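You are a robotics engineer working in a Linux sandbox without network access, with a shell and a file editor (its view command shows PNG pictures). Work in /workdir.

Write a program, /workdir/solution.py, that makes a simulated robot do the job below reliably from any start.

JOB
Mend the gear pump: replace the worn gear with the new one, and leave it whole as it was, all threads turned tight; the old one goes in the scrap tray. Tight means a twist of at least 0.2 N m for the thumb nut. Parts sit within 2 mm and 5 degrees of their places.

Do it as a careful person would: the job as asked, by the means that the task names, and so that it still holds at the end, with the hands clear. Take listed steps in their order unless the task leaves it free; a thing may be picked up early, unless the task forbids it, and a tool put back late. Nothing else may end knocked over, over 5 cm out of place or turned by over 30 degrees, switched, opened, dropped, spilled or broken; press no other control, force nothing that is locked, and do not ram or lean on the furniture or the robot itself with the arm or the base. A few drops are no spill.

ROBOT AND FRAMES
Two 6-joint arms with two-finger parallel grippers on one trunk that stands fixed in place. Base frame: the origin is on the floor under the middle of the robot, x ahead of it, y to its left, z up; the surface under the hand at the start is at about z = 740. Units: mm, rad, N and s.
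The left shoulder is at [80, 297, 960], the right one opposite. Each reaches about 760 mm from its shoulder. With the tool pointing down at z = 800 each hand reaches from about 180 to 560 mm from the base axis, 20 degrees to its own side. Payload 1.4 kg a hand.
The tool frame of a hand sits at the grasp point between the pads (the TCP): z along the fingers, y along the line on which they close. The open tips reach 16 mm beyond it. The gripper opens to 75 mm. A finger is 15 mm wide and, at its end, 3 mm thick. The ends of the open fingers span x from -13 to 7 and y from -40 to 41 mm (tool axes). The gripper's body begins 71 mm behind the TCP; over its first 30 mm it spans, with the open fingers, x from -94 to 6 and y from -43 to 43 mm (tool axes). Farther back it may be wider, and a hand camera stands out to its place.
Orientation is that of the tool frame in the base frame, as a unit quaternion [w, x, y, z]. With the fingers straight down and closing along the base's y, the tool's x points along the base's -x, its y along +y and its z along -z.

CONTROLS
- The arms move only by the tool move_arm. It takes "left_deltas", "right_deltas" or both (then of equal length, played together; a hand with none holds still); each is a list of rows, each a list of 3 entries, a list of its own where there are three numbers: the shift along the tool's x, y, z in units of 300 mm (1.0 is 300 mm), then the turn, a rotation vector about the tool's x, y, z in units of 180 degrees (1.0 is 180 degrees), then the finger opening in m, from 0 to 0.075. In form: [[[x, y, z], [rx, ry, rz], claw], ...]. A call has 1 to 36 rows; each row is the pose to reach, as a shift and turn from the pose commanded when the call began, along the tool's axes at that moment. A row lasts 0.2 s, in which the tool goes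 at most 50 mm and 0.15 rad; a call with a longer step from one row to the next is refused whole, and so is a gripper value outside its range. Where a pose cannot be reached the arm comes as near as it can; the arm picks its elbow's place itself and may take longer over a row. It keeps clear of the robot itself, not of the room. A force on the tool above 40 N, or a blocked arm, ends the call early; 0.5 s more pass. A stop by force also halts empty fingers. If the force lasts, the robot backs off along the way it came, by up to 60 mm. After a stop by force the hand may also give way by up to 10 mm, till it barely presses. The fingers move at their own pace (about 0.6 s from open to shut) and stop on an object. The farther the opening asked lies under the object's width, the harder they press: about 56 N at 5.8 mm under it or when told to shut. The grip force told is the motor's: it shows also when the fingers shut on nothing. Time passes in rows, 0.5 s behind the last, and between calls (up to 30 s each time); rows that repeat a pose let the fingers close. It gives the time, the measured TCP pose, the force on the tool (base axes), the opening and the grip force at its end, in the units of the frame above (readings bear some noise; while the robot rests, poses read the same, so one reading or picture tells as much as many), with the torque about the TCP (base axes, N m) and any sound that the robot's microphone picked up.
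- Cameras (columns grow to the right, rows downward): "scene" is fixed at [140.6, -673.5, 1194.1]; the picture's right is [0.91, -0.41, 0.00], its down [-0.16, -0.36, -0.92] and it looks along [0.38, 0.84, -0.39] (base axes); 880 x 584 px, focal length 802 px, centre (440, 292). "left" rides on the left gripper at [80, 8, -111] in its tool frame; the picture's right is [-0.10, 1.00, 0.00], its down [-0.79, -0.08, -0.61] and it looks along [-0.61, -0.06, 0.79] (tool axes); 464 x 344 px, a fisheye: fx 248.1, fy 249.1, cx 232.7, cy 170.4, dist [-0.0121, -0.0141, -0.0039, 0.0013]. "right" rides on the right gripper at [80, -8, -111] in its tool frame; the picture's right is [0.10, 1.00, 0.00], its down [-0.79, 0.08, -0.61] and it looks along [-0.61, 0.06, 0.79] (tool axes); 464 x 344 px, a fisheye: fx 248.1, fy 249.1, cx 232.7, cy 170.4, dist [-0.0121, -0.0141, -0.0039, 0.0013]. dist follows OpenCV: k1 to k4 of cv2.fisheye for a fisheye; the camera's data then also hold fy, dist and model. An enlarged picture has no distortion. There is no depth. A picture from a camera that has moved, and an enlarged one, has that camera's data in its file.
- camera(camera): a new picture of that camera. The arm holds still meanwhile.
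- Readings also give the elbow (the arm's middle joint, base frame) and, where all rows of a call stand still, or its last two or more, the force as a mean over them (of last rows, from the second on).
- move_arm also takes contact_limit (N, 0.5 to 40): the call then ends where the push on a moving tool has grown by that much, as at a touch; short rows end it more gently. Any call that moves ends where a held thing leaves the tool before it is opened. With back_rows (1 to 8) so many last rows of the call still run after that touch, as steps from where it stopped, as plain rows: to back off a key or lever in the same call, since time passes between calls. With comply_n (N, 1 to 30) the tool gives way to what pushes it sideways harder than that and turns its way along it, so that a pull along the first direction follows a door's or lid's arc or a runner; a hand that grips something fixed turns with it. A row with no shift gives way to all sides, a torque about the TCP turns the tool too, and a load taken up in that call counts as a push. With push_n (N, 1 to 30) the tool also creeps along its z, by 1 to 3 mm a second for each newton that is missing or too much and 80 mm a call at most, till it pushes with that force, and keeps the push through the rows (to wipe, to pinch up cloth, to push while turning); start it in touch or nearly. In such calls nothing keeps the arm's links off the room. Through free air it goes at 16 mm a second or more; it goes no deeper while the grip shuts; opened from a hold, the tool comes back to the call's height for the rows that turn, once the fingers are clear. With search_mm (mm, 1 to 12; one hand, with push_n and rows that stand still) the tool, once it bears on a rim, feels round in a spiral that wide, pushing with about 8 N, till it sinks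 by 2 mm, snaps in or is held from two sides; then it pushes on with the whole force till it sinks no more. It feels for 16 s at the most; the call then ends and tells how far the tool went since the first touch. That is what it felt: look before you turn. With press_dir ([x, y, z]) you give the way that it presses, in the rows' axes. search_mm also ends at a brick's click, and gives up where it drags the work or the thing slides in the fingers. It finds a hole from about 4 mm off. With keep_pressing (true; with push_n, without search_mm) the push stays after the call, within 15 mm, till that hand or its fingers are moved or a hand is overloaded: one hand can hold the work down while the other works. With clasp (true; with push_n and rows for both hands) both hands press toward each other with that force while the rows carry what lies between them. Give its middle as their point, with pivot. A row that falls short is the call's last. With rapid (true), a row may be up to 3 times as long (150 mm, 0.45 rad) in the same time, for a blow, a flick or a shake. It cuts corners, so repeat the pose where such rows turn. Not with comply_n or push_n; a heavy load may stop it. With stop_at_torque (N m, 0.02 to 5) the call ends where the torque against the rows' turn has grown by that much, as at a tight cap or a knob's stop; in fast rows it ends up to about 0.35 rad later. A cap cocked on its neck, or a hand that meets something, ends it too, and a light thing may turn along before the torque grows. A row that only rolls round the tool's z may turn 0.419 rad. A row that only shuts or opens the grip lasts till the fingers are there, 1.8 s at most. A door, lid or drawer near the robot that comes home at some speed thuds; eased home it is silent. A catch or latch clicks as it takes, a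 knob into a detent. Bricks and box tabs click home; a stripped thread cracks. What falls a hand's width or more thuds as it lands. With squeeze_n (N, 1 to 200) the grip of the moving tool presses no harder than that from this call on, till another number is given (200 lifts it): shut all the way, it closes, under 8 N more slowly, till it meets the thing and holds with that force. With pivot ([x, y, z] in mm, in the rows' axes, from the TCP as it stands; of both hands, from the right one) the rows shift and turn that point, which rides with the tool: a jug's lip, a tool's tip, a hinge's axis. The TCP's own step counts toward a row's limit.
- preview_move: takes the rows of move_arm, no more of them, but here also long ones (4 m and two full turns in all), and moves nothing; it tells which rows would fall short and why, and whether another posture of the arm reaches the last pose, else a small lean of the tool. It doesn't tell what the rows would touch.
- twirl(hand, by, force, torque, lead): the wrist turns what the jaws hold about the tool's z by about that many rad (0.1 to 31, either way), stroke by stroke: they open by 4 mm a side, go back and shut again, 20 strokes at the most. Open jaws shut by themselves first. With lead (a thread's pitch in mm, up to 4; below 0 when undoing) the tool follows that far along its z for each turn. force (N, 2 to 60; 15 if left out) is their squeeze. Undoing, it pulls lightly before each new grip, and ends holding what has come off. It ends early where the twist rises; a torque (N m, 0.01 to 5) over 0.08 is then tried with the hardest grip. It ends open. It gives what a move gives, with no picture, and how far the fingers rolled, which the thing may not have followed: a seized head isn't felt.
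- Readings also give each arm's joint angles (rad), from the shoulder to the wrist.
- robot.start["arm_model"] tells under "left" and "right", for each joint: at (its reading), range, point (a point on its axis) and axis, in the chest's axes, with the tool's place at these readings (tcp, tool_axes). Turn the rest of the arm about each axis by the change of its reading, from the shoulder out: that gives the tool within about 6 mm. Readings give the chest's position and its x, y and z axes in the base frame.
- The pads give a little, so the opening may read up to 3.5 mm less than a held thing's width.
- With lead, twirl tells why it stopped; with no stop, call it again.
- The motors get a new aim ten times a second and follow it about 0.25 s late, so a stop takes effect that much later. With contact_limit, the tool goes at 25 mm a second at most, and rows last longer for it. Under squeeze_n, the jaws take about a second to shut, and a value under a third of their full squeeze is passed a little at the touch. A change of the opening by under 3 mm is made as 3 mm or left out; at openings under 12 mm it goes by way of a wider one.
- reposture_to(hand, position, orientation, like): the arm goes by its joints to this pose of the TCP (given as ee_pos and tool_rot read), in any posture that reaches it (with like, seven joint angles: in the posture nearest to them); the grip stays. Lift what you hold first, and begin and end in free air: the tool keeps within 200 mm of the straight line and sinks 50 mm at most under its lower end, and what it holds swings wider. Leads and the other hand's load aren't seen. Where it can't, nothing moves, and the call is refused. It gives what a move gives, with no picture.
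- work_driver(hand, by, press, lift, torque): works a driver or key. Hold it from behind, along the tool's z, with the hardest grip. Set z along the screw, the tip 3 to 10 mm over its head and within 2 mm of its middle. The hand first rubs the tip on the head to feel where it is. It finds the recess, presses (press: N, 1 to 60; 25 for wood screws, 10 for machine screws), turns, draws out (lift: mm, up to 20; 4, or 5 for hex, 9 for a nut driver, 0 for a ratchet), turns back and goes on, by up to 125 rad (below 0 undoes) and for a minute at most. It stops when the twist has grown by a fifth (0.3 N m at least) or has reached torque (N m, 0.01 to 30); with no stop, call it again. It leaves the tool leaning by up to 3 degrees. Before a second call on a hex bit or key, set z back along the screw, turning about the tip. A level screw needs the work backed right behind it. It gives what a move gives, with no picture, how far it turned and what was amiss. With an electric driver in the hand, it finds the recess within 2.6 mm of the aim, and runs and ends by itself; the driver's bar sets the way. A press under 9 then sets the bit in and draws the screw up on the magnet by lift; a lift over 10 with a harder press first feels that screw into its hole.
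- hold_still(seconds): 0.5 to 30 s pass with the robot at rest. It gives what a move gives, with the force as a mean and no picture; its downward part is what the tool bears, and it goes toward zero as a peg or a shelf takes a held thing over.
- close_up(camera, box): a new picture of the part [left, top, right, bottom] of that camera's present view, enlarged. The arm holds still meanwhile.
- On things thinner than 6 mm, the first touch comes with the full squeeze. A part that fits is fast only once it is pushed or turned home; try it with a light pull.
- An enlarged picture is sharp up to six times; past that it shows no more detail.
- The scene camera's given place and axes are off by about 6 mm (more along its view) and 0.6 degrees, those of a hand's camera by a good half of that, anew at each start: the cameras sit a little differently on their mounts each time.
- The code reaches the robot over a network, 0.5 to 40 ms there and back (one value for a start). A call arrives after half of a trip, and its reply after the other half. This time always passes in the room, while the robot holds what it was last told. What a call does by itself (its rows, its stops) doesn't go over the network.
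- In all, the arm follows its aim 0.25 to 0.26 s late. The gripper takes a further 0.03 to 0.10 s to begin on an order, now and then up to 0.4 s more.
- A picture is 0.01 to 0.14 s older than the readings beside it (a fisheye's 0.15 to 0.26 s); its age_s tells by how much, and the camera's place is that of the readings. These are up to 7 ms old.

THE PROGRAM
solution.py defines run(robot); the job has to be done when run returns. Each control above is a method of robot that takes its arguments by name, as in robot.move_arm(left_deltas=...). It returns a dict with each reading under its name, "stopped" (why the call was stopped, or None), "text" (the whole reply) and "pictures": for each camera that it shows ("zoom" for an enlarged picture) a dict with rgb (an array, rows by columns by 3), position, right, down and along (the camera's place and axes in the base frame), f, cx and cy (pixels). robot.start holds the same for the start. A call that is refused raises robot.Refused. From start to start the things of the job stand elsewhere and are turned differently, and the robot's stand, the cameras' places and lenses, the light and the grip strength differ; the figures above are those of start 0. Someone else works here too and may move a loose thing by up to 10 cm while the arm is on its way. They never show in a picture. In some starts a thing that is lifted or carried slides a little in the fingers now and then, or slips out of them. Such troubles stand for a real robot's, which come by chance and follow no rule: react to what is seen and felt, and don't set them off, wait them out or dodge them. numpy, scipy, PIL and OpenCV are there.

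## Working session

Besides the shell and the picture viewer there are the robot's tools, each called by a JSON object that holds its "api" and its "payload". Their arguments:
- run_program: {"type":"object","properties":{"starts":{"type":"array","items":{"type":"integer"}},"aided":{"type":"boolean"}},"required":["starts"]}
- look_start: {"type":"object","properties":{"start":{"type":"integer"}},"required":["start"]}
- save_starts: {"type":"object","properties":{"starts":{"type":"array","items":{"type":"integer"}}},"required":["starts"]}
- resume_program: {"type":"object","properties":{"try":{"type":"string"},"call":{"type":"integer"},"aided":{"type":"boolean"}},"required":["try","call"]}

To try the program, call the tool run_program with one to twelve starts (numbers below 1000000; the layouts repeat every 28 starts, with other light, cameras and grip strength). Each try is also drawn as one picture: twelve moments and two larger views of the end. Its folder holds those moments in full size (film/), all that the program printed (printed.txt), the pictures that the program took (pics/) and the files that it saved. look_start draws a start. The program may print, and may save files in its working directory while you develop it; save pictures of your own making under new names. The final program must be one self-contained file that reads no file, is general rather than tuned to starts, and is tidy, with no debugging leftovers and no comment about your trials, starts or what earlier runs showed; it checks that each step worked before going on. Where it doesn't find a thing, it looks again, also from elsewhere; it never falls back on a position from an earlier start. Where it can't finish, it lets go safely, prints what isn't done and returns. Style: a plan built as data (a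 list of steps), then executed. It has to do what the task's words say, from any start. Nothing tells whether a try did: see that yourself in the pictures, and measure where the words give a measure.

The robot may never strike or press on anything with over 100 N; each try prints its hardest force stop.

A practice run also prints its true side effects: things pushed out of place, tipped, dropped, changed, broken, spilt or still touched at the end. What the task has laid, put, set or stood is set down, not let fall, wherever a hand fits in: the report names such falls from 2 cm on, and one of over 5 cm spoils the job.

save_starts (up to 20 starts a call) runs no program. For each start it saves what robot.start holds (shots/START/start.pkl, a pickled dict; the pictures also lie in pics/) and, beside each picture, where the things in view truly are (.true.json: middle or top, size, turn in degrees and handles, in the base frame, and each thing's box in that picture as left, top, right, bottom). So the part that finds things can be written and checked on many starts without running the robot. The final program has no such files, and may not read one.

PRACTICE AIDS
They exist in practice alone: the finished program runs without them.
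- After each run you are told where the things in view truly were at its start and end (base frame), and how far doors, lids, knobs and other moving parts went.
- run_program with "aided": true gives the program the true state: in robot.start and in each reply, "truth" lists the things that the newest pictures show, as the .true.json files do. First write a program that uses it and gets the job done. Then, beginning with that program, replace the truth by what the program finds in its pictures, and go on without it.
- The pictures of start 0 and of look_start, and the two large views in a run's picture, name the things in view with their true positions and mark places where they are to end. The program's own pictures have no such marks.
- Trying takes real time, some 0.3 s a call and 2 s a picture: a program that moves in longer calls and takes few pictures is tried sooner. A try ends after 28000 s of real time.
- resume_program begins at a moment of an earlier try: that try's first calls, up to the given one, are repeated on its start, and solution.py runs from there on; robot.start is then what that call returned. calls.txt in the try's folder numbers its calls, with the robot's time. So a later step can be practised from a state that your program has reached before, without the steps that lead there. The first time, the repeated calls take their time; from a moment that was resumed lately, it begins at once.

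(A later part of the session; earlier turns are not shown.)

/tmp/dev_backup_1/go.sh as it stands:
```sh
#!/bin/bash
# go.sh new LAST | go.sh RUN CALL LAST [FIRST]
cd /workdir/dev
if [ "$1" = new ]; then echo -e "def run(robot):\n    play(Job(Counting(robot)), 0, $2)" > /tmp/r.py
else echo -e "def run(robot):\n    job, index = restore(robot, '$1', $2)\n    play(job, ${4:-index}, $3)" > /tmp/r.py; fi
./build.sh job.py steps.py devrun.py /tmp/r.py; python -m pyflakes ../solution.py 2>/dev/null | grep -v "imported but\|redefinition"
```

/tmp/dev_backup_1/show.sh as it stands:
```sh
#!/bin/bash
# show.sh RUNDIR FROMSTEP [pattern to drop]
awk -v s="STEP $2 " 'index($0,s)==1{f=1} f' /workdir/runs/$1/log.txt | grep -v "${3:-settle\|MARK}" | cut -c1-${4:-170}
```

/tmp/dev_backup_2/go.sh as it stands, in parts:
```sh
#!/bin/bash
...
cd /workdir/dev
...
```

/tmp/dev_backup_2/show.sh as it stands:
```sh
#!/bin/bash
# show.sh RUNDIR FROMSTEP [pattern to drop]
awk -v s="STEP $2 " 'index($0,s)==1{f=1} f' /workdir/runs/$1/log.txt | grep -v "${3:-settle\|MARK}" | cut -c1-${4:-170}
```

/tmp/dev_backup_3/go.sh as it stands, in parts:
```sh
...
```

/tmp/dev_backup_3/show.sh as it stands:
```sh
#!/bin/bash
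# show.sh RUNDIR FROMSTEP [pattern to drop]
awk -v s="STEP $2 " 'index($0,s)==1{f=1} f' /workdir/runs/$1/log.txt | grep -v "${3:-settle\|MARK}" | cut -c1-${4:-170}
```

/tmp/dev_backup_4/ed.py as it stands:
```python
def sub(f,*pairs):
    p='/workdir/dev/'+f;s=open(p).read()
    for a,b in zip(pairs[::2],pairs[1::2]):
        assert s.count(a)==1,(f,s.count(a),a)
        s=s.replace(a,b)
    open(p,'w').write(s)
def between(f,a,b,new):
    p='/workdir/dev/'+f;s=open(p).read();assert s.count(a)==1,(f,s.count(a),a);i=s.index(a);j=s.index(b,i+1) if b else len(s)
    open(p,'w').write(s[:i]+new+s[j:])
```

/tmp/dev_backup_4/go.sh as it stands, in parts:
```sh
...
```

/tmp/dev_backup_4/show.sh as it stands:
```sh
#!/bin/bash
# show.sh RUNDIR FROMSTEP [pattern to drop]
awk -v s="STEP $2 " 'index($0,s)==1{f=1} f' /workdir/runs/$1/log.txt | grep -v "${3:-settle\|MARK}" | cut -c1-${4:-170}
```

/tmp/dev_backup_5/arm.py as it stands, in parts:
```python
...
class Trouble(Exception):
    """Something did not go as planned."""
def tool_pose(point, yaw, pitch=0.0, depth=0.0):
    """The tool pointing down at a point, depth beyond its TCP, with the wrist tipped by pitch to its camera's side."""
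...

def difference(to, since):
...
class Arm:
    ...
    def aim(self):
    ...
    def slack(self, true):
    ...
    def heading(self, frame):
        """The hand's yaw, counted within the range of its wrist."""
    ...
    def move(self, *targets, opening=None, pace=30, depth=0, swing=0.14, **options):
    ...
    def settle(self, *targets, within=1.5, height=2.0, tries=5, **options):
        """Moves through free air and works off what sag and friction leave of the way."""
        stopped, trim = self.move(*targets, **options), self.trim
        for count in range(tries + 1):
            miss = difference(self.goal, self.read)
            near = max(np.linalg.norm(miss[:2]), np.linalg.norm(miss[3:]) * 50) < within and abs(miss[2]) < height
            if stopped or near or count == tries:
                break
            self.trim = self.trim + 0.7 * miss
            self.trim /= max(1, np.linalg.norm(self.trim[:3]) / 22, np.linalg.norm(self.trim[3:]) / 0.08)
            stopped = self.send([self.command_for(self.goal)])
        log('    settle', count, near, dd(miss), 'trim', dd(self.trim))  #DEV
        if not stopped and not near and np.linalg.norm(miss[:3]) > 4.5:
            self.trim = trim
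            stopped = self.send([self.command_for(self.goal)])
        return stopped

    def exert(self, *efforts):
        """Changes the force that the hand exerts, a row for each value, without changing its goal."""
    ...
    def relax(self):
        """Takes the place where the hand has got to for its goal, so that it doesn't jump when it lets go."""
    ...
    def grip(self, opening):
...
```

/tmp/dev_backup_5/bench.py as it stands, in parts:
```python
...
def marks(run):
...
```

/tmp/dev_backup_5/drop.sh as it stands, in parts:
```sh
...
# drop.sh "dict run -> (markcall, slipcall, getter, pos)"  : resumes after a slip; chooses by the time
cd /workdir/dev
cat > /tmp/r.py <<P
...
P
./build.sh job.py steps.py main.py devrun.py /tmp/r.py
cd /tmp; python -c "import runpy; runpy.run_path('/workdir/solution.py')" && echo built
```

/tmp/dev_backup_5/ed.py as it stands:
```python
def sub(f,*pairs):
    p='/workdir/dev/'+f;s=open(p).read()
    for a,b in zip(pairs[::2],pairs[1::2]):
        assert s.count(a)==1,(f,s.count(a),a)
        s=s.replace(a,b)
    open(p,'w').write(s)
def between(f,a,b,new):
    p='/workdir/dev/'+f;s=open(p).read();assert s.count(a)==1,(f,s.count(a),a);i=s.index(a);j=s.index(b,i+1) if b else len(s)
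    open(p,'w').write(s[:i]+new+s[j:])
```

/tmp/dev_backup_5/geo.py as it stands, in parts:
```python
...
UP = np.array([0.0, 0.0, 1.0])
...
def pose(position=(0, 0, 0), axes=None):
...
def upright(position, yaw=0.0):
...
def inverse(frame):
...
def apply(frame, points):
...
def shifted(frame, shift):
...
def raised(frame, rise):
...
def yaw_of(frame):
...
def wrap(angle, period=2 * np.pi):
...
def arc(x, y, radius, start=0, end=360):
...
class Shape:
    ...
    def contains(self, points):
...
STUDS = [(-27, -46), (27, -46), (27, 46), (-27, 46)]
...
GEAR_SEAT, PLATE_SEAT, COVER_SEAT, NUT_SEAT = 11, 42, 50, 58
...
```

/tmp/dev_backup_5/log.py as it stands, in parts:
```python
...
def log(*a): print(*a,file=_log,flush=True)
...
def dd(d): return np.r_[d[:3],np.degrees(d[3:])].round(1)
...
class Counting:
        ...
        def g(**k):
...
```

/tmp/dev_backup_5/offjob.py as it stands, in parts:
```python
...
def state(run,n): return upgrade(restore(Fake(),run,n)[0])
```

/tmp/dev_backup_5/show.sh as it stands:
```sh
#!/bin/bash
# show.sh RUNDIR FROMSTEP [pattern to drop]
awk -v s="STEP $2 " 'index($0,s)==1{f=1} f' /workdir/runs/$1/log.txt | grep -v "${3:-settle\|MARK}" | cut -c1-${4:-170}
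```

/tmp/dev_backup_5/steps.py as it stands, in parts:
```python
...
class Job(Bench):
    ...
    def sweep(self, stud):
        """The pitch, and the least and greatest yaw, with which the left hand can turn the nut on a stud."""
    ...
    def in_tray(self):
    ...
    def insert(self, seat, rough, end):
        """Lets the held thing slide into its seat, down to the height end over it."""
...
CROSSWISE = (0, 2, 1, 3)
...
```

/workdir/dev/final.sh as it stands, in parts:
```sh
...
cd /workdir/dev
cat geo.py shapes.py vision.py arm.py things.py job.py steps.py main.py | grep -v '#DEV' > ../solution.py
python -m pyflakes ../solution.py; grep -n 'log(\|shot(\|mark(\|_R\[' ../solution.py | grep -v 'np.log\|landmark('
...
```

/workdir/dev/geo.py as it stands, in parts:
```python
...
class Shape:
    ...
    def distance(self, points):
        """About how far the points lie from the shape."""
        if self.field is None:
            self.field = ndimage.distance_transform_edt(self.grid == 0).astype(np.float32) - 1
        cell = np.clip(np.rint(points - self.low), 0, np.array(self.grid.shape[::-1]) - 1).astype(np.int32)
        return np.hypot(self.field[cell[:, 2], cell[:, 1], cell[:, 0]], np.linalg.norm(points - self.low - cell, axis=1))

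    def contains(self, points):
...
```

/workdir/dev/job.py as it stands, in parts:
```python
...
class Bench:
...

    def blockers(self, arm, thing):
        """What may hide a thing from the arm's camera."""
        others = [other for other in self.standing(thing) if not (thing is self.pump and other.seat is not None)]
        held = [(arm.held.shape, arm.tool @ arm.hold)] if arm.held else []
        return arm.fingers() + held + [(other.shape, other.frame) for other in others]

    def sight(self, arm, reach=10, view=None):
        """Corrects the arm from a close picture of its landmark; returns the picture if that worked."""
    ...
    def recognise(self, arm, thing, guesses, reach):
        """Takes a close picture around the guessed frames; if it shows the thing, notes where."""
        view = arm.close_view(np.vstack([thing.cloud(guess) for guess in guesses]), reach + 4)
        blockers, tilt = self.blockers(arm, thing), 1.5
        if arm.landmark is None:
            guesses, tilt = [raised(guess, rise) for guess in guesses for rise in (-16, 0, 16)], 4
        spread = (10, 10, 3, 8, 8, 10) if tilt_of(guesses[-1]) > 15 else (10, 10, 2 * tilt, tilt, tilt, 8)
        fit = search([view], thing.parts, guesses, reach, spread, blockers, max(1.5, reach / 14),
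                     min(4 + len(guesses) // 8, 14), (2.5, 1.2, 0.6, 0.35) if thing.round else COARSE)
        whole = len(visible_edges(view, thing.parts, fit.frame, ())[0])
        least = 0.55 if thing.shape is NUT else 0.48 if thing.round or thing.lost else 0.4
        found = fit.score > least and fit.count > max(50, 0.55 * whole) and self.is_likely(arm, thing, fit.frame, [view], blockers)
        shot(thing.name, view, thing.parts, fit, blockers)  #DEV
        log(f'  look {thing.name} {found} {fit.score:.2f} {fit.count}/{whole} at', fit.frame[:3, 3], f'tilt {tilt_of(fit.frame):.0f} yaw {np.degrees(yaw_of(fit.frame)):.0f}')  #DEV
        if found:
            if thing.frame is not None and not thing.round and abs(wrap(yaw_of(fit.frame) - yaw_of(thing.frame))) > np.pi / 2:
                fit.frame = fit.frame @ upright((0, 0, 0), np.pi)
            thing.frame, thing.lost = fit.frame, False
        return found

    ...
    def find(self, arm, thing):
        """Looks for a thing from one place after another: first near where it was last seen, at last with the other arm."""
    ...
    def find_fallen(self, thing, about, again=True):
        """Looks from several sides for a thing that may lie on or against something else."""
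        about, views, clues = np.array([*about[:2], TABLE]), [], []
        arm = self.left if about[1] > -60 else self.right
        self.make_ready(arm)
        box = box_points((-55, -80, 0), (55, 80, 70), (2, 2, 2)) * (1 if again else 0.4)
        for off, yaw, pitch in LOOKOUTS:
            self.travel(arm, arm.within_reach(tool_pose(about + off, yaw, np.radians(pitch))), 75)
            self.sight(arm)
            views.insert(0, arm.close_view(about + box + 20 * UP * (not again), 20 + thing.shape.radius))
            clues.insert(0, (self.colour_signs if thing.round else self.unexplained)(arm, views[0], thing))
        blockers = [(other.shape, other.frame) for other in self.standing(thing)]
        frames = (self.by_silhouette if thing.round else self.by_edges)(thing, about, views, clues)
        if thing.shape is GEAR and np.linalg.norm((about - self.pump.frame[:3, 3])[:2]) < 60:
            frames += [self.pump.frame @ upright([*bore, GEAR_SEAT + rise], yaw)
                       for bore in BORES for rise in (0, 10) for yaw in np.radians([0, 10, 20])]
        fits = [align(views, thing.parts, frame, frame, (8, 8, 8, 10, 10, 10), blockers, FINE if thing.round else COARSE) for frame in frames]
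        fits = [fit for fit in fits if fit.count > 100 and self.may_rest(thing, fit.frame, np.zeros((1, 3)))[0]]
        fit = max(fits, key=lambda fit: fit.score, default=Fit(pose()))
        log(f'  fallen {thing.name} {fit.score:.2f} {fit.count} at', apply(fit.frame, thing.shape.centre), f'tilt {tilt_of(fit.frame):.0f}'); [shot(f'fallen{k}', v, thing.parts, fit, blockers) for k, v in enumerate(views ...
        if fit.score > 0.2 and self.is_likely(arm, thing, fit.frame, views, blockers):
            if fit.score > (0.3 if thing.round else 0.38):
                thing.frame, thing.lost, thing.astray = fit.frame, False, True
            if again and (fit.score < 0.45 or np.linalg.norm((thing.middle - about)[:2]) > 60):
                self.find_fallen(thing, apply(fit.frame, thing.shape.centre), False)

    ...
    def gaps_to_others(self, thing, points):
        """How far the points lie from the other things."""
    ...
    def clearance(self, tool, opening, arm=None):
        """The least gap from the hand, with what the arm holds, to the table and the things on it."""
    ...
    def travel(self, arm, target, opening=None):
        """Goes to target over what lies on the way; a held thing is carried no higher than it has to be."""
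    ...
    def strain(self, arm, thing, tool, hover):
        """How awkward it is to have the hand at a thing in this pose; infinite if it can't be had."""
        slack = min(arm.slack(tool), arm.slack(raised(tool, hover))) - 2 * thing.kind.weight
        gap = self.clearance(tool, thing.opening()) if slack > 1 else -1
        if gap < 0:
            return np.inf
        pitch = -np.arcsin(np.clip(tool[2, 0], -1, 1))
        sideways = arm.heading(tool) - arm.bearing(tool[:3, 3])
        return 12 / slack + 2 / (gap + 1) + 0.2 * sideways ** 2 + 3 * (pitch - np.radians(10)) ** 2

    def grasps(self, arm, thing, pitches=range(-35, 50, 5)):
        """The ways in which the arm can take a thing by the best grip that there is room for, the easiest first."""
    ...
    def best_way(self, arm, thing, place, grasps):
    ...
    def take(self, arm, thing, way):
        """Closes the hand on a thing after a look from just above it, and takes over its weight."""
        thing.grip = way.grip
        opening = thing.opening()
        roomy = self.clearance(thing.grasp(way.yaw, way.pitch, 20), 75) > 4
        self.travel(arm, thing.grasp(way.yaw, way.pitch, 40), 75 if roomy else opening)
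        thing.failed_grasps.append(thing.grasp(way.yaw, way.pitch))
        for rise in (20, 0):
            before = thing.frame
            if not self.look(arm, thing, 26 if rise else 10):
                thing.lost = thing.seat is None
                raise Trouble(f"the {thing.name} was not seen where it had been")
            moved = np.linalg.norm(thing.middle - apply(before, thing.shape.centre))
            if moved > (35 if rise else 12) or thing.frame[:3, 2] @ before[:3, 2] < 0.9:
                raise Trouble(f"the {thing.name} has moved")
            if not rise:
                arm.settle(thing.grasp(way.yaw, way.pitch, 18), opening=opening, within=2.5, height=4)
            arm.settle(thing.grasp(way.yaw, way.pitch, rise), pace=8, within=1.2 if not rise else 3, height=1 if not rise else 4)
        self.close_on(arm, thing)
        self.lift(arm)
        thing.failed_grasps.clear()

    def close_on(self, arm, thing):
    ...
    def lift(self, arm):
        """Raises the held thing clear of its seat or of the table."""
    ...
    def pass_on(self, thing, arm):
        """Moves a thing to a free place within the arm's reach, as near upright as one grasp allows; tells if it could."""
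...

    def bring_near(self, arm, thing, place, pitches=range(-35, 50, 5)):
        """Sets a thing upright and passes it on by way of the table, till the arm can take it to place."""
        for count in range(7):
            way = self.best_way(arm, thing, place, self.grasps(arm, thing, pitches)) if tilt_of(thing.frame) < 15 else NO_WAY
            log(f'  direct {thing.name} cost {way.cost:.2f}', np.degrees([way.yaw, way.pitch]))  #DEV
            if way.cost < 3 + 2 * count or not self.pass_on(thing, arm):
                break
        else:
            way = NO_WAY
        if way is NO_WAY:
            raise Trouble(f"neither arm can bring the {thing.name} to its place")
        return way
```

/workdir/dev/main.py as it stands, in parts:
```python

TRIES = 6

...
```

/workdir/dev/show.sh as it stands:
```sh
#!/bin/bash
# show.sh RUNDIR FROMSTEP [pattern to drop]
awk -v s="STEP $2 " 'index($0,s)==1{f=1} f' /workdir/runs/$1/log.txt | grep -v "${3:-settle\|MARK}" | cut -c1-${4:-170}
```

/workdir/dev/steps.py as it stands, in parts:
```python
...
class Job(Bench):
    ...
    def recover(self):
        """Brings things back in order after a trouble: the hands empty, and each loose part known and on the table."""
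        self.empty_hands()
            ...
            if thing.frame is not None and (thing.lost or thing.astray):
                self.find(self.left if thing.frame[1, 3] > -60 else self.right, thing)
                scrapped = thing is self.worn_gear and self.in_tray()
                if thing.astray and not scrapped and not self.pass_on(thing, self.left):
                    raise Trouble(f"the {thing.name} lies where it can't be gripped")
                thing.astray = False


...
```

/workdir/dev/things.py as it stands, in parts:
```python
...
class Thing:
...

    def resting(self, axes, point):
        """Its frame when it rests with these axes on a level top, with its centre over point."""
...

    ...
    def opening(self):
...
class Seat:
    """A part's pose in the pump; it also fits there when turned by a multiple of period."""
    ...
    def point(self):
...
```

View /tmp/m.png

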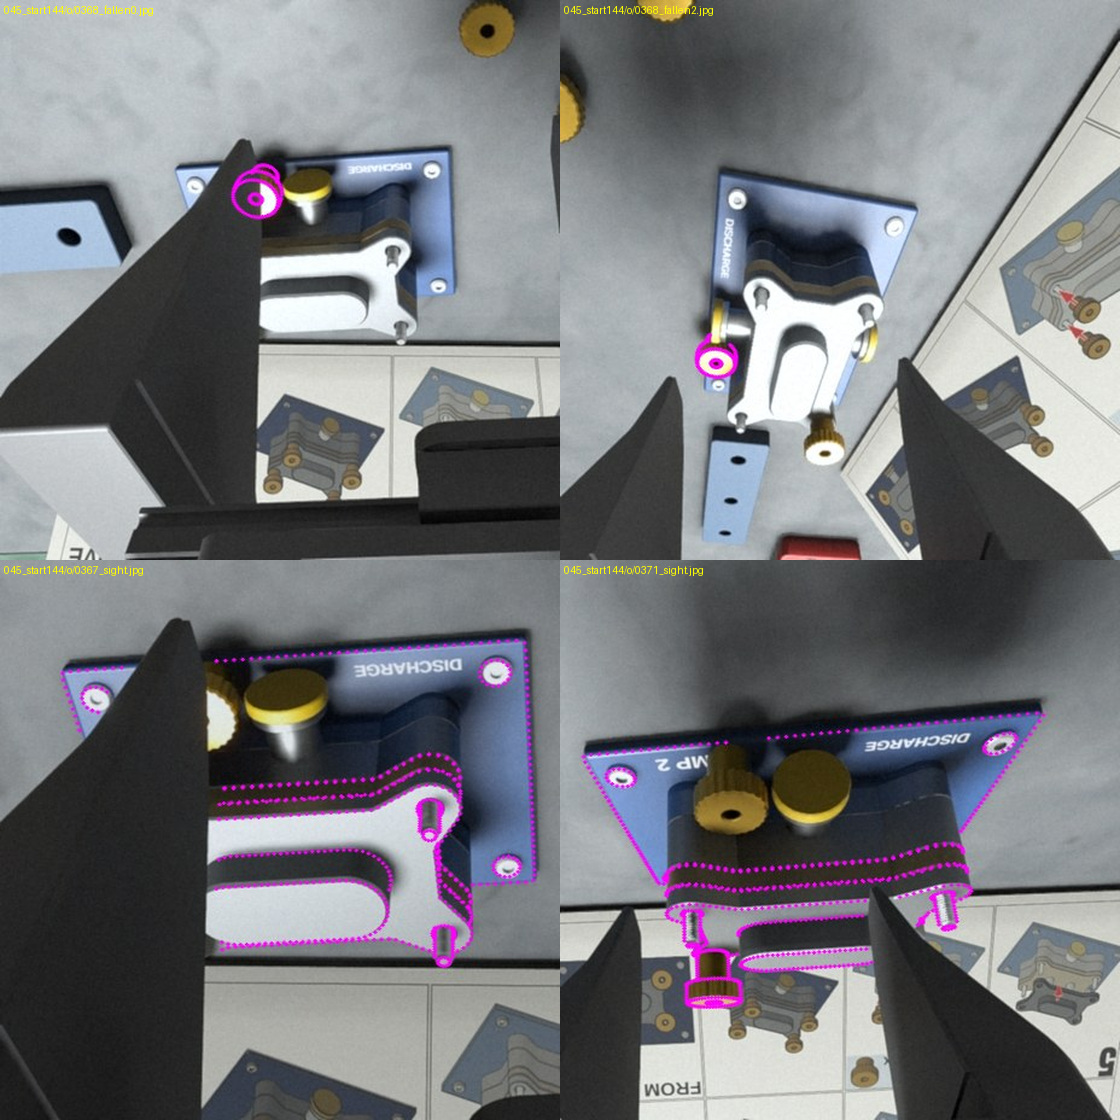

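```bash
cd /workdir/dev; cat > /tmp/e.py <<'EOF'
import sys; sys.path.insert(0,'/workdir/dev')
from ed import *
sub('geo.py','''        """About how far the points lie from the shape."""
        if self.field is None:
            self.field = ndimage.distance_transform_edt(self.grid == 0).astype(np.float32) - 1
        cell = np.clip(np.rint(points - self.low), 0, np.array(self.grid.shape[::-1]) - 1).astype(np.int32)
        return np.hypot(self.field[cell[:, 2], cell[:, 1], cell[:, 0]], np.linalg.norm(points - self.low - cell, axis=1))
''','''        """About how far the points lie from the shape; -1 for those inside it."""
        if self.field is None:
            self.field = ndimage.distance_transform_edt(self.grid == 0).astype(np.float32) - 1
        cell = np.clip(np.rint(points - self.low), 0, np.array(self.grid.shape[::-1]) - 1).astype(np.int32)
        within, beyond = self.field[cell[:, 2], cell[:, 1], cell[:, 0]], np.linalg.norm(points - self.low - cell, axis=1)
        return np.where((within < 0) & (beyond < 1), -1, np.hypot(within, beyond))
''')
sub('job.py','''        gap = self.clearance(tool, thing.opening()) if slack > 1 else -1
        if gap < 0:
            return np.inf
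''','''        gap = self.clearance(tool, thing.opening()) if slack > 1 else -1
        if gap < 0 or self.clearance(raised(tool, 10), thing.opening()) < 0:
            return np.inf
''','''            if thing.frame is not None and not thing.round and abs(wrap(yaw_of(fit.frame) - yaw_of(thing.frame))) > np.pi / 2:
                fit.frame = fit.frame @ upright((0, 0, 0), np.pi)
            thing.frame, thing.lost = fit.frame, False
''','''            thing.seen_at(fit.frame)
''','''                thing.frame, thing.lost, thing.astray = fit.frame, False, True
''','''                thing.seen_at(fit.frame)
                thing.astray = True
''','''        self.close_on(arm, thing)
        self.lift(arm)
''','''        if arm.tool[2, 3] > arm.aim[2, 3] + 8:
            arm.relax()
            thing.astray = thing.seat is None
            raise Trouble(f"the hand can't get down to the {thing.name}")
        self.close_on(arm, thing)
        self.lift(arm)
''','''    def bring_near(self''','''    def drag_clear(self, arm, thing):
        """Draws a thing that the fingers can't get round away from what it lies against, with their shut tips on its top."""
        cloud, column = thing.cloud(thing.frame), thing.middle + np.outer(np.arange(60), UP)
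        top = max(column[thing.shape.contains(apply(inverse(thing.frame), column))], key=UP.dot, default=thing.middle + 6 * UP)
        pulls = sorted(np.c_[arc(0, 0, 35), np.zeros(36)],
                       key=lambda pull: -sum(self.gaps_to_others(thing, cloud + share * pull + 4 * UP).clip(None, 12).mean() for share in (0.2, 0.5, 1)))
        thing.lost = True
        tools = [tool_pose(top, yaw, pitch, 16) for yaw in np.radians(range(0, 360, 15)) for pitch in np.radians(range(-20, 45, 10))]
        room, tool = max(((min(min(arm.slack(shifted(tool, shift)) - 5, self.clearance(shifted(tool, shift), 0))
                               for shift in (0 * UP, pulls[0], 30 * UP)), tool) for tool in tools), key=lambda item: item[0])
        log('  drag', top, pulls[0], room, np.degrees(arm.heading(tool)), tool[2, :3])  #DEV
        thing.lost = False
        if room > 0:
            self.travel(arm, raised(tool, 30), 75)
            self.sight(arm)
            arm.settle(raised(tool, 15), opening=0, within=2, height=3)
            arm.settle(raised(tool, 4), pace=4)
            arm.move(tool, pace=3)
            arm.exert(*np.outer([-2, -4, -6], UP))
            arm.move(shifted(tool, pulls[0] - 6 * UP), pace=3)
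            log('  dragged', dd(difference(arm.tool, tool)), arm.force)  #DEV
            arm.relax()
            thing.frame = shifted(thing.frame, pulls[0])
            thing.failed_grasps.clear()

    def bring_near(self''')
sub('things.py','''    def resting(self''','''    def seen_at(self, frame):
        """Notes its frame; of the two that look alike for a flat thing, the one that is less turned."""
        if self.frame is not None and not self.round and frame[:2, 1] @ self.frame[:2, 1] < 0:
            frame = frame @ upright((0, 0, 0), np.pi)
        self.frame, self.lost = frame, False

    def resting(self''')
sub('arm.py','''        stopped, trim = self.move(*targets, **options), self.trim
        for count in range(tries + 1):
            miss = difference(self.goal, self.read)
            near = max(np.linalg.norm(miss[:2]), np.linalg.norm(miss[3:]) * 50) < within and abs(miss[2]) < height
            if stopped or near or count == tries:
                break
''','''        stopped, trim, miss = self.move(*targets, **options), self.trim, np.full(6, np.inf)
        for count in range(tries + 1):
            before, miss = miss, difference(self.goal, self.read)
            near = max(np.linalg.norm(miss[:2]), np.linalg.norm(miss[3:]) * 50) < within and abs(miss[2]) < height
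            blocked = miss[2] < -8 and abs(miss[2] - before[2]) < 1
            if stopped or near or blocked or count == tries:
                break
''')
sub('steps.py','''                self.find(self.left if thing.frame[1, 3] > -60 else self.right, thing)
                scrapped = thing is self.worn_gear and self.in_tray()
                if thing.astray and not scrapped and not self.pass_on(thing, self.left):
                    raise Trouble(f"the {thing.name} lies where it can't be gripped")
''','''                self.find(self.arm_for(thing.middle), thing)
                scrapped = thing is self.worn_gear and self.in_tray()
                if thing.astray and not scrapped and (len(thing.failed_grasps) > 2 or not self.pass_on(thing, self.left)):
                    self.drag_clear(self.arm_for(thing.middle), thing)
                    raise Trouble(f"the {thing.name} lay where it could not be gripped")
''')
sub('job.py','''        arm = self.left if about[1] > -60 else self.right
''','''        arm = self.arm_for(about)
''','''    def blockers(self''','''    def arm_for(self, point):
        return self.left if point[1] > -60 else self.right

    def blockers(self''')
sub('main.py','TRIES = 6','TRIES = 8')
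EOF
python /tmp/e.py; sed -n '/^def arc/,+5p' geo.py; cat drop.sh; cat > /tmp/t.py <<'EOF'
exec(open('/workdir/dev/offjob.py').read())
import glob,re,time
for run in sorted(glob.glob('/workdir/runs/045_*'))+sorted(glob.glob('/workdir/runs/041_*')):
    l=open(run+'/log.txt').read();marks={int(s):int(n) for n,s in re.findall(r'MARK call (\d+) t \S+ next step (\d+)',l)};out=[]
    t=time.time()
    for step,name in ((8,'cover'),(9,'plate'),(11,'worn_gear')):
        if step in marks:
            job=state(run.split('/')[-1],marks[step]);g=job.grasps(job.left,getattr(job,name));out.append(f'{name} {len(g)} {g[0].cost:.1f} {g[0].grip.play}/{g[0].grip.aside}' if g else name+' NONE')
    for step in (13,14,15,16,17,18,19):
        if step in marks:
            job=state(run.split('/')[-1],marks[step])
            if step==13: th=job.new_gear;seat=Seat(job.pump,job.worn_gear.seat if job.worn_gear.seat is not None else upright([0,-job.sound_gear.seat[1,3],GEAR_SEAT],0),np.pi/6);P=range(0,35,5)
            elif step<16: th=(job.plate,job.cover)[step-14];seat=Seat(job.pump,pose([0,0,(PLATE_SEAT,COVER_SEAT)[step-14]]),2*np.pi);P=range(0,35,5)
            else: i=CROSSWISE[step-16];th=job.nuts[i];seat=Seat(job.pump,pose([*STUDS[i],NUT_SEAT]),0);P=[np.degrees(job.sweep(STUDS[i])[0])]
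            out.append(f'{job.best_way(job.left,th,seat,job.grasps(job.left,th,P)).cost:.1f}')
    print(run[-8:],*out,'|',' '.join(re.findall(r'direct [a-z ]+ cost (\S+)',l.split('STEP 13')[-1])[:9]) if 13 in marks else '',f'{time.time()-t:.0f}s')
EOF
python /tmp/t.py
```

```text
def arc(x, y, radius, start=0, end=360):
    angles = np.radians(np.linspace(start, end, max(4, int(abs(end - start) / 10)), endpoint=end - start != 360))
    return np.c_[x + radius * np.cos(angles), y + radius * np.sin(angles)]


def mirrored(quarter):
#!/bin/bash
# drop.sh "dict run -> (markcall, slipcall, getter, pos)"  : resumes after a slip; chooses by the time
cd /workdir/dev
cat > /tmp/r.py <<P
def run(robot):
    job, index = restore(robot, '$1', $2); job = upgrade(job); _R[0].n = $3
    thing = $4
    for arm in (job.left, job.right):
        arm.take_readings(robot.start); arm.held = None; arm.effort = np.zeros(3); arm.opening = min(arm.width, 75); arm.take_up_command(arm.read)
    job.left.parked = False
    thing.seat = None; thing.frame = pose($5); thing.lost = thing.astray = True; job.update_pump()
    play(job, index, ${6:-index + 1})
P
./build.sh job.py steps.py main.py devrun.py /tmp/r.py
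cd /tmp; python -c "import runpy; runpy.run_path('/workdir/solution.py')" && echo built
start142 cover 21 1.4 20/0 plate 24 0.8 20/0 worn_gear 158 0.7 20/0 1.2 1.7 1.8 0.8 0.9 1.0 0.6 | 1.25 1.66 1.80 1.76 0.82 0.89 0.97 0.93 0.65 2s
start143 cover 31 1.3 20/0 plate 33 0.8 20/0 worn_gear 184 0.5 20/0 1.0 1.3 1.6 inf | 1.05 1.34 2.17 1.58 inf inf inf inf inf 1s
start144 |  0s
start145 cover 14 2.0 20/0 plate 17 1.2 20/0 worn_gear 97 0.8 20/0 1.6 2.1 3.4 1.1 1.1 1.4 0.7 | 1.56 2.06 3.41 3.37 1.08 1.13 1.38 0.73 2s
start146 cover 29 1.2 20/0 plate 31 0.7 20/0 worn_gear 190 0.5 20/0 1.7 1.1 1.8 0.8 0.7 0.7 0.6 | 1.66 1.11 2.06 1.82 0.77 0.71 0.66 0.65 0.63 2s
start147 cover 34 1.4 20/0 plate 34 0.9 20/0 worn_gear 195 0.5 20/0 1.0 1.7 2.2 0.7 0.7 0.6 0.7 | 1.03 1.74 2.20 0.67 0.67 0.64 0.69 inf 0.63 2s
start148 cover 27 1.1 20/0 plate 29 0.6 20/0 worn_gear 199 0.5 20/0 1.1 1.1 1.6 6.0 0.7 0.6 0.6 | 1.13 1.11 1.57 2.92 inf inf 0.72 0.74 0.65 2s
start149 cover 18 1.3 20/0 plate 21 0.7 20/0 worn_gear 160 0.7 20/0 1.2 1.7 2.0 inf 0.9 1.0 5.3 | 1.23 1.74 1.99 inf 0.89 0.87 0.99 inf 0.61 2s
start150 cover 20 1.7 20/0 plate 22 1.0 20/0 worn_gear 149 0.7 20/0 1.3 2.2 2.8 1.0 0.8 0.7 1.4 | 1.32 2.20 2.83 1.05 0.84 0.68 1.39 2s
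start151 cover 24 1.5 20/0 plate 28 0.9 20/0 worn_gear 162 0.6 20/0 1.3 1.6 1.9 0.8 0.9 1.0 0.7 | 1.42 1.57 1.86 0.75 0.87 1.01 0.66 0.64 2s
start118 cover 29 1.2 20/0 plate 31 0.7 20/0 worn_gear 193 0.5 20/0 1.6 1.4 1.5 5.6 0.7 0.6 0.6 | 1.62 1.36 1.88 1.53 2.55 inf 0.79 0.70 inf 2s
start119 cover 34 1.4 20/0 plate 34 0.9 20/0 worn_gear 193 0.5 20/0 1.0 1.9 1.8 0.6 0.7 0.6 0.7 | 1.02 1.94 1.82 0.64 0.71 0.63 0.66 2s
start120 cover 27 1.1 20/0 plate 29 0.6 20/0 worn_gear 197 0.5 20/0 1.1 2.3 1.5 0.8 | 1.12 inf 1.02 2.26 1.23 1.49 0.78 0.79 0.94 1s
start121 cover 18 1.2 20/0 plate 21 0.7 20/0 worn_gear 161 0.7 20/0 1.2 1.4 2.1 0.9 0.9 1.0 0.6 | 1.22 1.42 2.11 0.92 0.88 0.97 0.64 2s
start122 cover 19 1.7 20/0 plate 22 1.0 20/0 worn_gear 147 0.7 20/0 1.3 2.1 2.9 inf | 1.33 2.13 2.90 inf 0.98 1.35 1s
start123 cover 24 1.5 20/0 plate 28 0.9 20/0 worn_gear 163 0.6 20/0 1.1 1.9 1.9 0.8 0.9 1.0 0.7 | 1.20 1.89 1.87 0.75 0.87 0.98 0.70 2s
start124 cover 24 1.3 20/0 |  0s
start125 cover 24 1.6 20/0 plate 27 1.0 20/0 worn_gear 157 0.7 20/0 1.3 2.0 2.8 inf | 1.23 inf 1.26 2.04 2.76 inf inf inf inf 1s
start126 cover 33 1.4 20/0 plate 33 0.9 20/0 worn_gear 202 0.5 20/0 1.0 1.4 1.6 0.7 0.6 0.7 0.6 | 1.03 1.07 1.36 1.65 1.65 0.69 0.63 0.65 0.62 2s
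start127 cover 34 1.4 20/0 plate 34 0.9 20/0 worn_gear 192 0.5 20/0 1.0 | 1.03 1s
```

```bash
cd /workdir/dev; python - <<'EOF'
from ed import *
sub('job.py','''            self.travel(arm, raised(tool, 30), 75)
            self.sight(arm)
            arm.settle(raised(tool, 15), opening=0, within=2, height=3)
''','''            self.travel(arm, raised(tool, 30), 0)
            self.sight(arm)
            arm.settle(raised(tool, 15), within=2, height=3)
''')
EOF
./drop.sh 045_start144 254 349 "job.nuts[2]" "[521.81,95.68,833.12]" 7
```

```text
built
```

{"api": "resume_program", "payload": {"try": "045_start144", "call": 349}}

```text
start 144: the program ran to its end; ended at 809 s after 103 calls; force stops 0; side effects: none; picture: runs/046_start144/film.png
truly, at the start (base frame, mm): new gear middle [446.0, -186.0, 768.0], turned -23.0 degrees; beige wear plate middle [538.0, 130.0, 786.0], turned -90.0 degrees; pump cover middle [538.0, 130.0, 801.0], turned -90.0 degrees; thumb nut middle [511.0, 176.0, 810.0], turned -90.0 degrees; thumb nut middle [565.0, 176.0, 810.0], turned -90.0 degrees; thumb nut middle [511.0, 84.0, 810.0], turned -90.0 degrees; thumb nut middle [565.0, 84.0, 810.0], turned -90.0 degrees; scrap top [638.0, -250.0, 744.0], turned -90.0 degrees; gear holder middle [518.0, -90.0, 749.0], turned -90.0 degrees
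truly, at the end (base frame, mm): new gear middle [447.0, 400.0, 768.0], turned 36.0 degrees; beige wear plate middle [538.0, 130.0, 786.0], turned -90.0 degrees; pump cover middle [538.0, 130.0, 801.0], turned -90.0 degrees; thumb nut middle [411.0, 229.0, 752.0], turned -143.0 degrees; thumb nut middle [459.0, 278.0, 752.0], turned -141.0 degrees; thumb nut middle [416.0, 318.0, 751.0], turned 47.0 degrees; thumb nut middle [565.0, 84.0, 810.0], turned -90.0 degrees; scrap top [638.0, -250.0, 744.0], turned -90.0 degrees; leaflet middle [734.0, 156.0, 873.0], turned -95.0 degrees; green lead middle [458.0, -588.0, 743.0]; green plug middle [577.0, -562.0, 747.0], turned -90.0 degrees; gear holder middle [518.0, -90.0, 749.0], turned -90.0 degrees; green plug middle [577.0, -614.0, 747.0], turned -90.0 degrees
While trying to take off thumb nut 3: the thumb nut lay where it could not be gripped.
```

```bash
cd /workdir; dev/show.sh 046_start144 6 "MARK\|sight\|colour" 170 | head -50
```

```text
STEP 6 take off thumb nut 3 call 351 t 687.7
  fallen thumb nut 0.46 508 at [506.17  97.72 763.12] tilt 1
  drag [506.17  97.72 768.12] [-32.89 -11.97   0.  ] 8.182591770126773 -15.000000000000009 [-0.64  0.   -0.77]
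    settle 0 True [ 0.6 -0.1 -1.3  0.1  0.2 -0.3] trim [-0.2 -0.5 -0.2 -0.  -0.1  0.1]
    settle 5 False [-2.   0.3 -2.5  0.1  0.6 -0. ] trim [-5.3  2.3 -8.9  0.4  1.5 -0.2]
  dragged [-41.5  -5.3 -24.    1.    2.2  -0.1] [-2.4  1.9  4.6]
TROUBLE the thumb nut lay where it could not be gripped
  fallen thumb nut 0.40 595 at [483.04  99.95 751.93] tilt 89
  fallen thumb nut 0.69 548 at [482.84 100.04 753.02] tilt 90
  relay thumb nut by left to [428. 324. 740.] 71 cost 1.81 [32.37 35.  ] (19.5, 25, 8, False, 0, 0, 20) goal pitch 16.0
  look thumb nut True 0.87 133/132 at [498.18 109.8  754.3 ] tilt 91 yaw 31
    settle 3 True [ 0.5 -0.6  2.6  0.  -0.3 -0.1] trim [ 0.9 -1.6  1.8  0.1 -0.4 -0.1]
  look thumb nut True 0.88 126/126 at [497.45 110.47 754.35] tilt 91 yaw 31
    settle 0 True [ 0.6 -0.5 -0.1  0.1 -0.4 -0.1] trim [ 0.9 -1.6  1.8  0.1 -0.4 -0.1]
    settle 2 True [ 0.1  0.2  0.5 -0.2  0.2  0.1] trim [-1.  -1.2 -1.9  0.2 -0.  -0.2]
  closed on thumb nut w 25.0 F [ 0.1  0.1 -0.2] [ 0.01  0.02 -0.03]
  lifted [-1.6  0.7 11.1  0.4  0.5 -0.1] [ 1.2 -1.1 -0.9]
    settle 1 True [ 0.6 -0.8  1.3 -0.1 -0.1 -0. ] trim [ 1.1 -2.3  2.4 -0.2 -0.4 -0.2]
  held thumb nut 0.83 81 moved [ 0.7 -0.2  0.8  0.3  1.2  1. ] tilt 70.2 w 25.0
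    settle 1 True [-0.1  0.6 -0.6 -0.1  0.2  0.2] trim [-0.4 -0.5 -1.5 -0.1 -0.2 -0. ]
  down [-1.  -0.3 -0.8 -0.1 -0.  -0. ] [ 0.2 -0.1  3.3]
  look thumb nut True 0.72 145/145 at [443.94 323.83 748.55] tilt 73 yaw 4
```

```bash
cd /workdir/dev; ./drop.sh 042_start133 391 409 "job.plate" "[533.33,221.54,831.64]" 10
```

```text
built
```

{"api": "resume_program", "payload": {"try": "042_start133", "call": 409}}

```text
start 133: the program ran to its end; ended at 999 s after 68 calls; force stops 0; side effects: none; picture: runs/047_start133/film.png
truly, at the start (base frame, mm): new gear middle [521.0, -256.0, 768.0], turned 71.0 degrees; beige wear plate middle [488.0, 130.0, 786.0], turned -90.0 degrees; pump cover middle [488.0, 130.0, 801.0], turned -90.0 degrees; thumb nut middle [461.0, 176.0, 810.0], turned -90.0 degrees; thumb nut middle [515.0, 176.0, 810.0], turned -90.0 degrees; thumb nut middle [461.0, 84.0, 810.0], turned -90.0 degrees; thumb nut middle [515.0, 84.0, 810.0], turned -90.0 degrees; scrap top [581.0, -98.0, 744.0], turned 109.0 degrees; gear holder middle [468.0, -90.0, 749.0], turned -90.0 degrees; scrap tray middle [581.0, -98.0, 754.0], turned 109.0 degrees
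truly, at the end (base frame, mm): steel gear middle [488.0, 148.0, 778.0], turned -90.0 degrees; new gear middle [368.0, -127.0, 768.0], turned 86.0 degrees; beige wear plate middle [572.0, 343.0, 744.0], turned 7.0 degrees; pump cover middle [468.0, 444.0, 751.0], turned 7.0 degrees; thumb nut middle [376.0, 323.0, 752.0], turned -146.0 degrees; thumb nut middle [422.0, 376.0, 752.0], turned -144.0 degrees; thumb nut middle [421.0, 277.0, 752.0], turned -146.0 degrees; thumb nut middle [465.0, 326.0, 752.0], turned -65.0 degrees; worn gear middle [488.0, 112.0, 778.0], turned -75.0 degrees; scrap top [581.0, -98.0, 744.0], turned 109.0 degrees; green lead middle [408.0, -588.0, 743.0]; leaflet middle [766.0, 39.0, 873.0], turned -90.0 degrees; green plug middle [527.0, -562.0, 747.0], turned -90.0 degrees; green plug middle [527.0, -614.0, 747.0], turned -90.0 degrees; gear holder middle [468.0, -90.0, 749.0], turned -90.0 degrees; yellow plug middle [524.0, -666.0, 747.0], turned -90.0 degrees
```

```bash
cd /workdir; dev/show.sh 047_start133 9 "MARK\|sight\|colour\|settle" 170 | head -30; cd dev; ./drop.sh 042_start133 391 409 "job.plate; thing.failed_grasps = [pose()] * 3" "[533.33,221.54,831.64]" 10
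```

```text
STEP 9 take off the wear plate call 411 t 897.6
  fallen wear plate 0.57 1309 at [542.44 215.35 749.11] tilt 6
  fallen wear plate 0.68 1378 at [541.62 215.5  749.19] tilt 6
  relay wear plate by left to [580. 348. 740.] 0 cost 2.41 [-23.78  30.  ] (5.5, 56, 3.5, False, 22, 0, 20) goal pitch 30.0
  look wear plate True 0.79 333/333 at [541.01 215.37 745.52] tilt 6 yaw 66
  look wear plate True 0.77 331/331 at [542.06 213.94 745.51] tilt 6 yaw 66
  closed on wear plate w 54.8 F [-0.2  1.   0.1] [-0.02  0.   -0.06]
  lifted [-2.8  0.3 11.1 -0.   0.5 -0.1] [ 0.2  0.4 -2.2]
  held wear plate 0.71 306 moved [ 1.7  0.1 -1.2 -0.4 -0.3 -0.4] tilt 1.0 w 54.8
  down [-0.1 -1.5  0.1 -0.1  0.  -0.3] [2.9 0.3 0.7]
  look wear plate True 0.87 328/328 at [580.47 348.41 740.06] tilt 0 yaw 97
built
```

{"api": "resume_program", "payload": {"try": "042_start133", "call": 409}}

```text
start 133: the program ran to its end; ended at 1061 s after 108 calls; force stops 0; side effects: none; picture: runs/048_start133/film.png
truly, at the start (base frame, mm): new gear middle [521.0, -256.0, 768.0], turned 71.0 degrees; beige wear plate middle [488.0, 130.0, 786.0], turned -90.0 degrees; pump cover middle [488.0, 130.0, 801.0], turned -90.0 degrees; thumb nut middle [461.0, 176.0, 810.0], turned -90.0 degrees; thumb nut middle [515.0, 176.0, 810.0], turned -90.0 degrees; thumb nut middle [461.0, 84.0, 810.0], turned -90.0 degrees; thumb nut middle [515.0, 84.0, 810.0], turned -90.0 degrees; scrap top [581.0, -98.0, 744.0], turned 109.0 degrees; gear holder middle [468.0, -90.0, 749.0], turned -90.0 degrees; scrap tray middle [581.0, -98.0, 754.0], turned 109.0 degrees
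truly, at the end (base frame, mm): steel gear middle [488.0, 148.0, 778.0], turned -90.0 degrees; new gear middle [368.0, -127.0, 768.0], turned 86.0 degrees; beige wear plate middle [573.0, 344.0, 744.0], turned 7.0 degrees; pump cover middle [468.0, 444.0, 751.0], turned 7.0 degrees; thumb nut middle [376.0, 323.0, 752.0], turned -146.0 degrees; thumb nut middle [422.0, 376.0, 752.0], turned -144.0 degrees; thumb nut middle [421.0, 277.0, 752.0], turned -146.0 degrees; thumb nut middle [465.0, 326.0, 752.0], turned -65.0 degrees; worn gear middle [488.0, 112.0, 778.0], turned -75.0 degrees; scrap top [581.0, -98.0, 744.0], turned 109.0 degrees; green lead middle [408.0, -588.0, 743.0]; leaflet middle [766.0, 39.0, 873.0], turned -90.0 degrees; green plug middle [527.0, -562.0, 747.0], turned -90.0 degrees; green plug middle [527.0, -614.0, 747.0], turned -90.0 degrees; gear holder middle [468.0, -90.0, 749.0], turned -90.0 degrees; yellow plug middle [524.0, -666.0, 747.0], turned -90.0 degrees
While trying to take off the wear plate: the wear plate lay where it could not be gripped.
```

```bash
cd /workdir; dev/show.sh 048_start133 9 "MARK\|sight\|colour\|settle" 170 | head -30
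```

```text
STEP 9 take off the wear plate call 411 t 897.6
  fallen wear plate 0.57 1308 at [542.42 215.58 749.21] tilt 6
  fallen wear plate 0.67 1379 at [541.67 215.63 749.12] tilt 6
  drag [541.67 215.63 752.12] [11.97 32.89  0.  ] 7.4378372933756305 89.99999999999999 [ 0.34  0.   -0.94]
  dragged [ 7.8 16.8  2.1 -3.3  0.7 -0.4] [-4.  -3.1  9.7]
TROUBLE the wear plate lay where it could not be gripped
  look wear plate True 0.79 355/355 at [548.87 229.01 744.75] tilt 6 yaw 67
  fallen wear plate 0.61 1399 at [549.04 230.75 748.14] tilt 6
  relay wear plate by left to [580. 348. 740.] 0 cost 2.05 [-23.26  20.  ] (5.5, 56, 3.5, False, 0, 0, 20) goal pitch 20.0
  look wear plate True 0.82 330/330 at [549.33 229.38 743.94] tilt 7 yaw 67
  look wear plate True 0.82 331/331 at [549.32 229.1  744.05] tilt 6 yaw 67
  closed on wear plate w 54.8 F [-1.6  0.7  1.2] [-0.03  0.02 -0.07]
  lifted [-3.1 -0.1  7.9 -0.1  0.7  0. ] [ 1.  -0.3 -0.6]
  held wear plate 0.77 289 moved [ 0.  -0.   0.2 -0.2  0.2  0.1] tilt 0.3 w 54.8
  down [ 0.6 -0.  -0.4  0.1 -0.4  0. ] [-2.1 -0.5  2.5]
  look wear plate True 0.86 331/331 at [582.02 348.92 739.79] tilt 1 yaw 97
```

```bash
cd /workdir/dev; rm -rf /tmp/dev_backup_6; cp -r /workdir/dev /tmp/dev_backup_6; ./go.sh new 25 "{s: int(rng.integers(1, 30 if s >= 12 else 9)) for s in (3,4,5,6,7,8,9,11,12,13,14,15,16,17,18,19) if rng.random() < (0.3 if s in (8,9,11,12,13,14,15) else 0.12)}"
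```

```text
built
```

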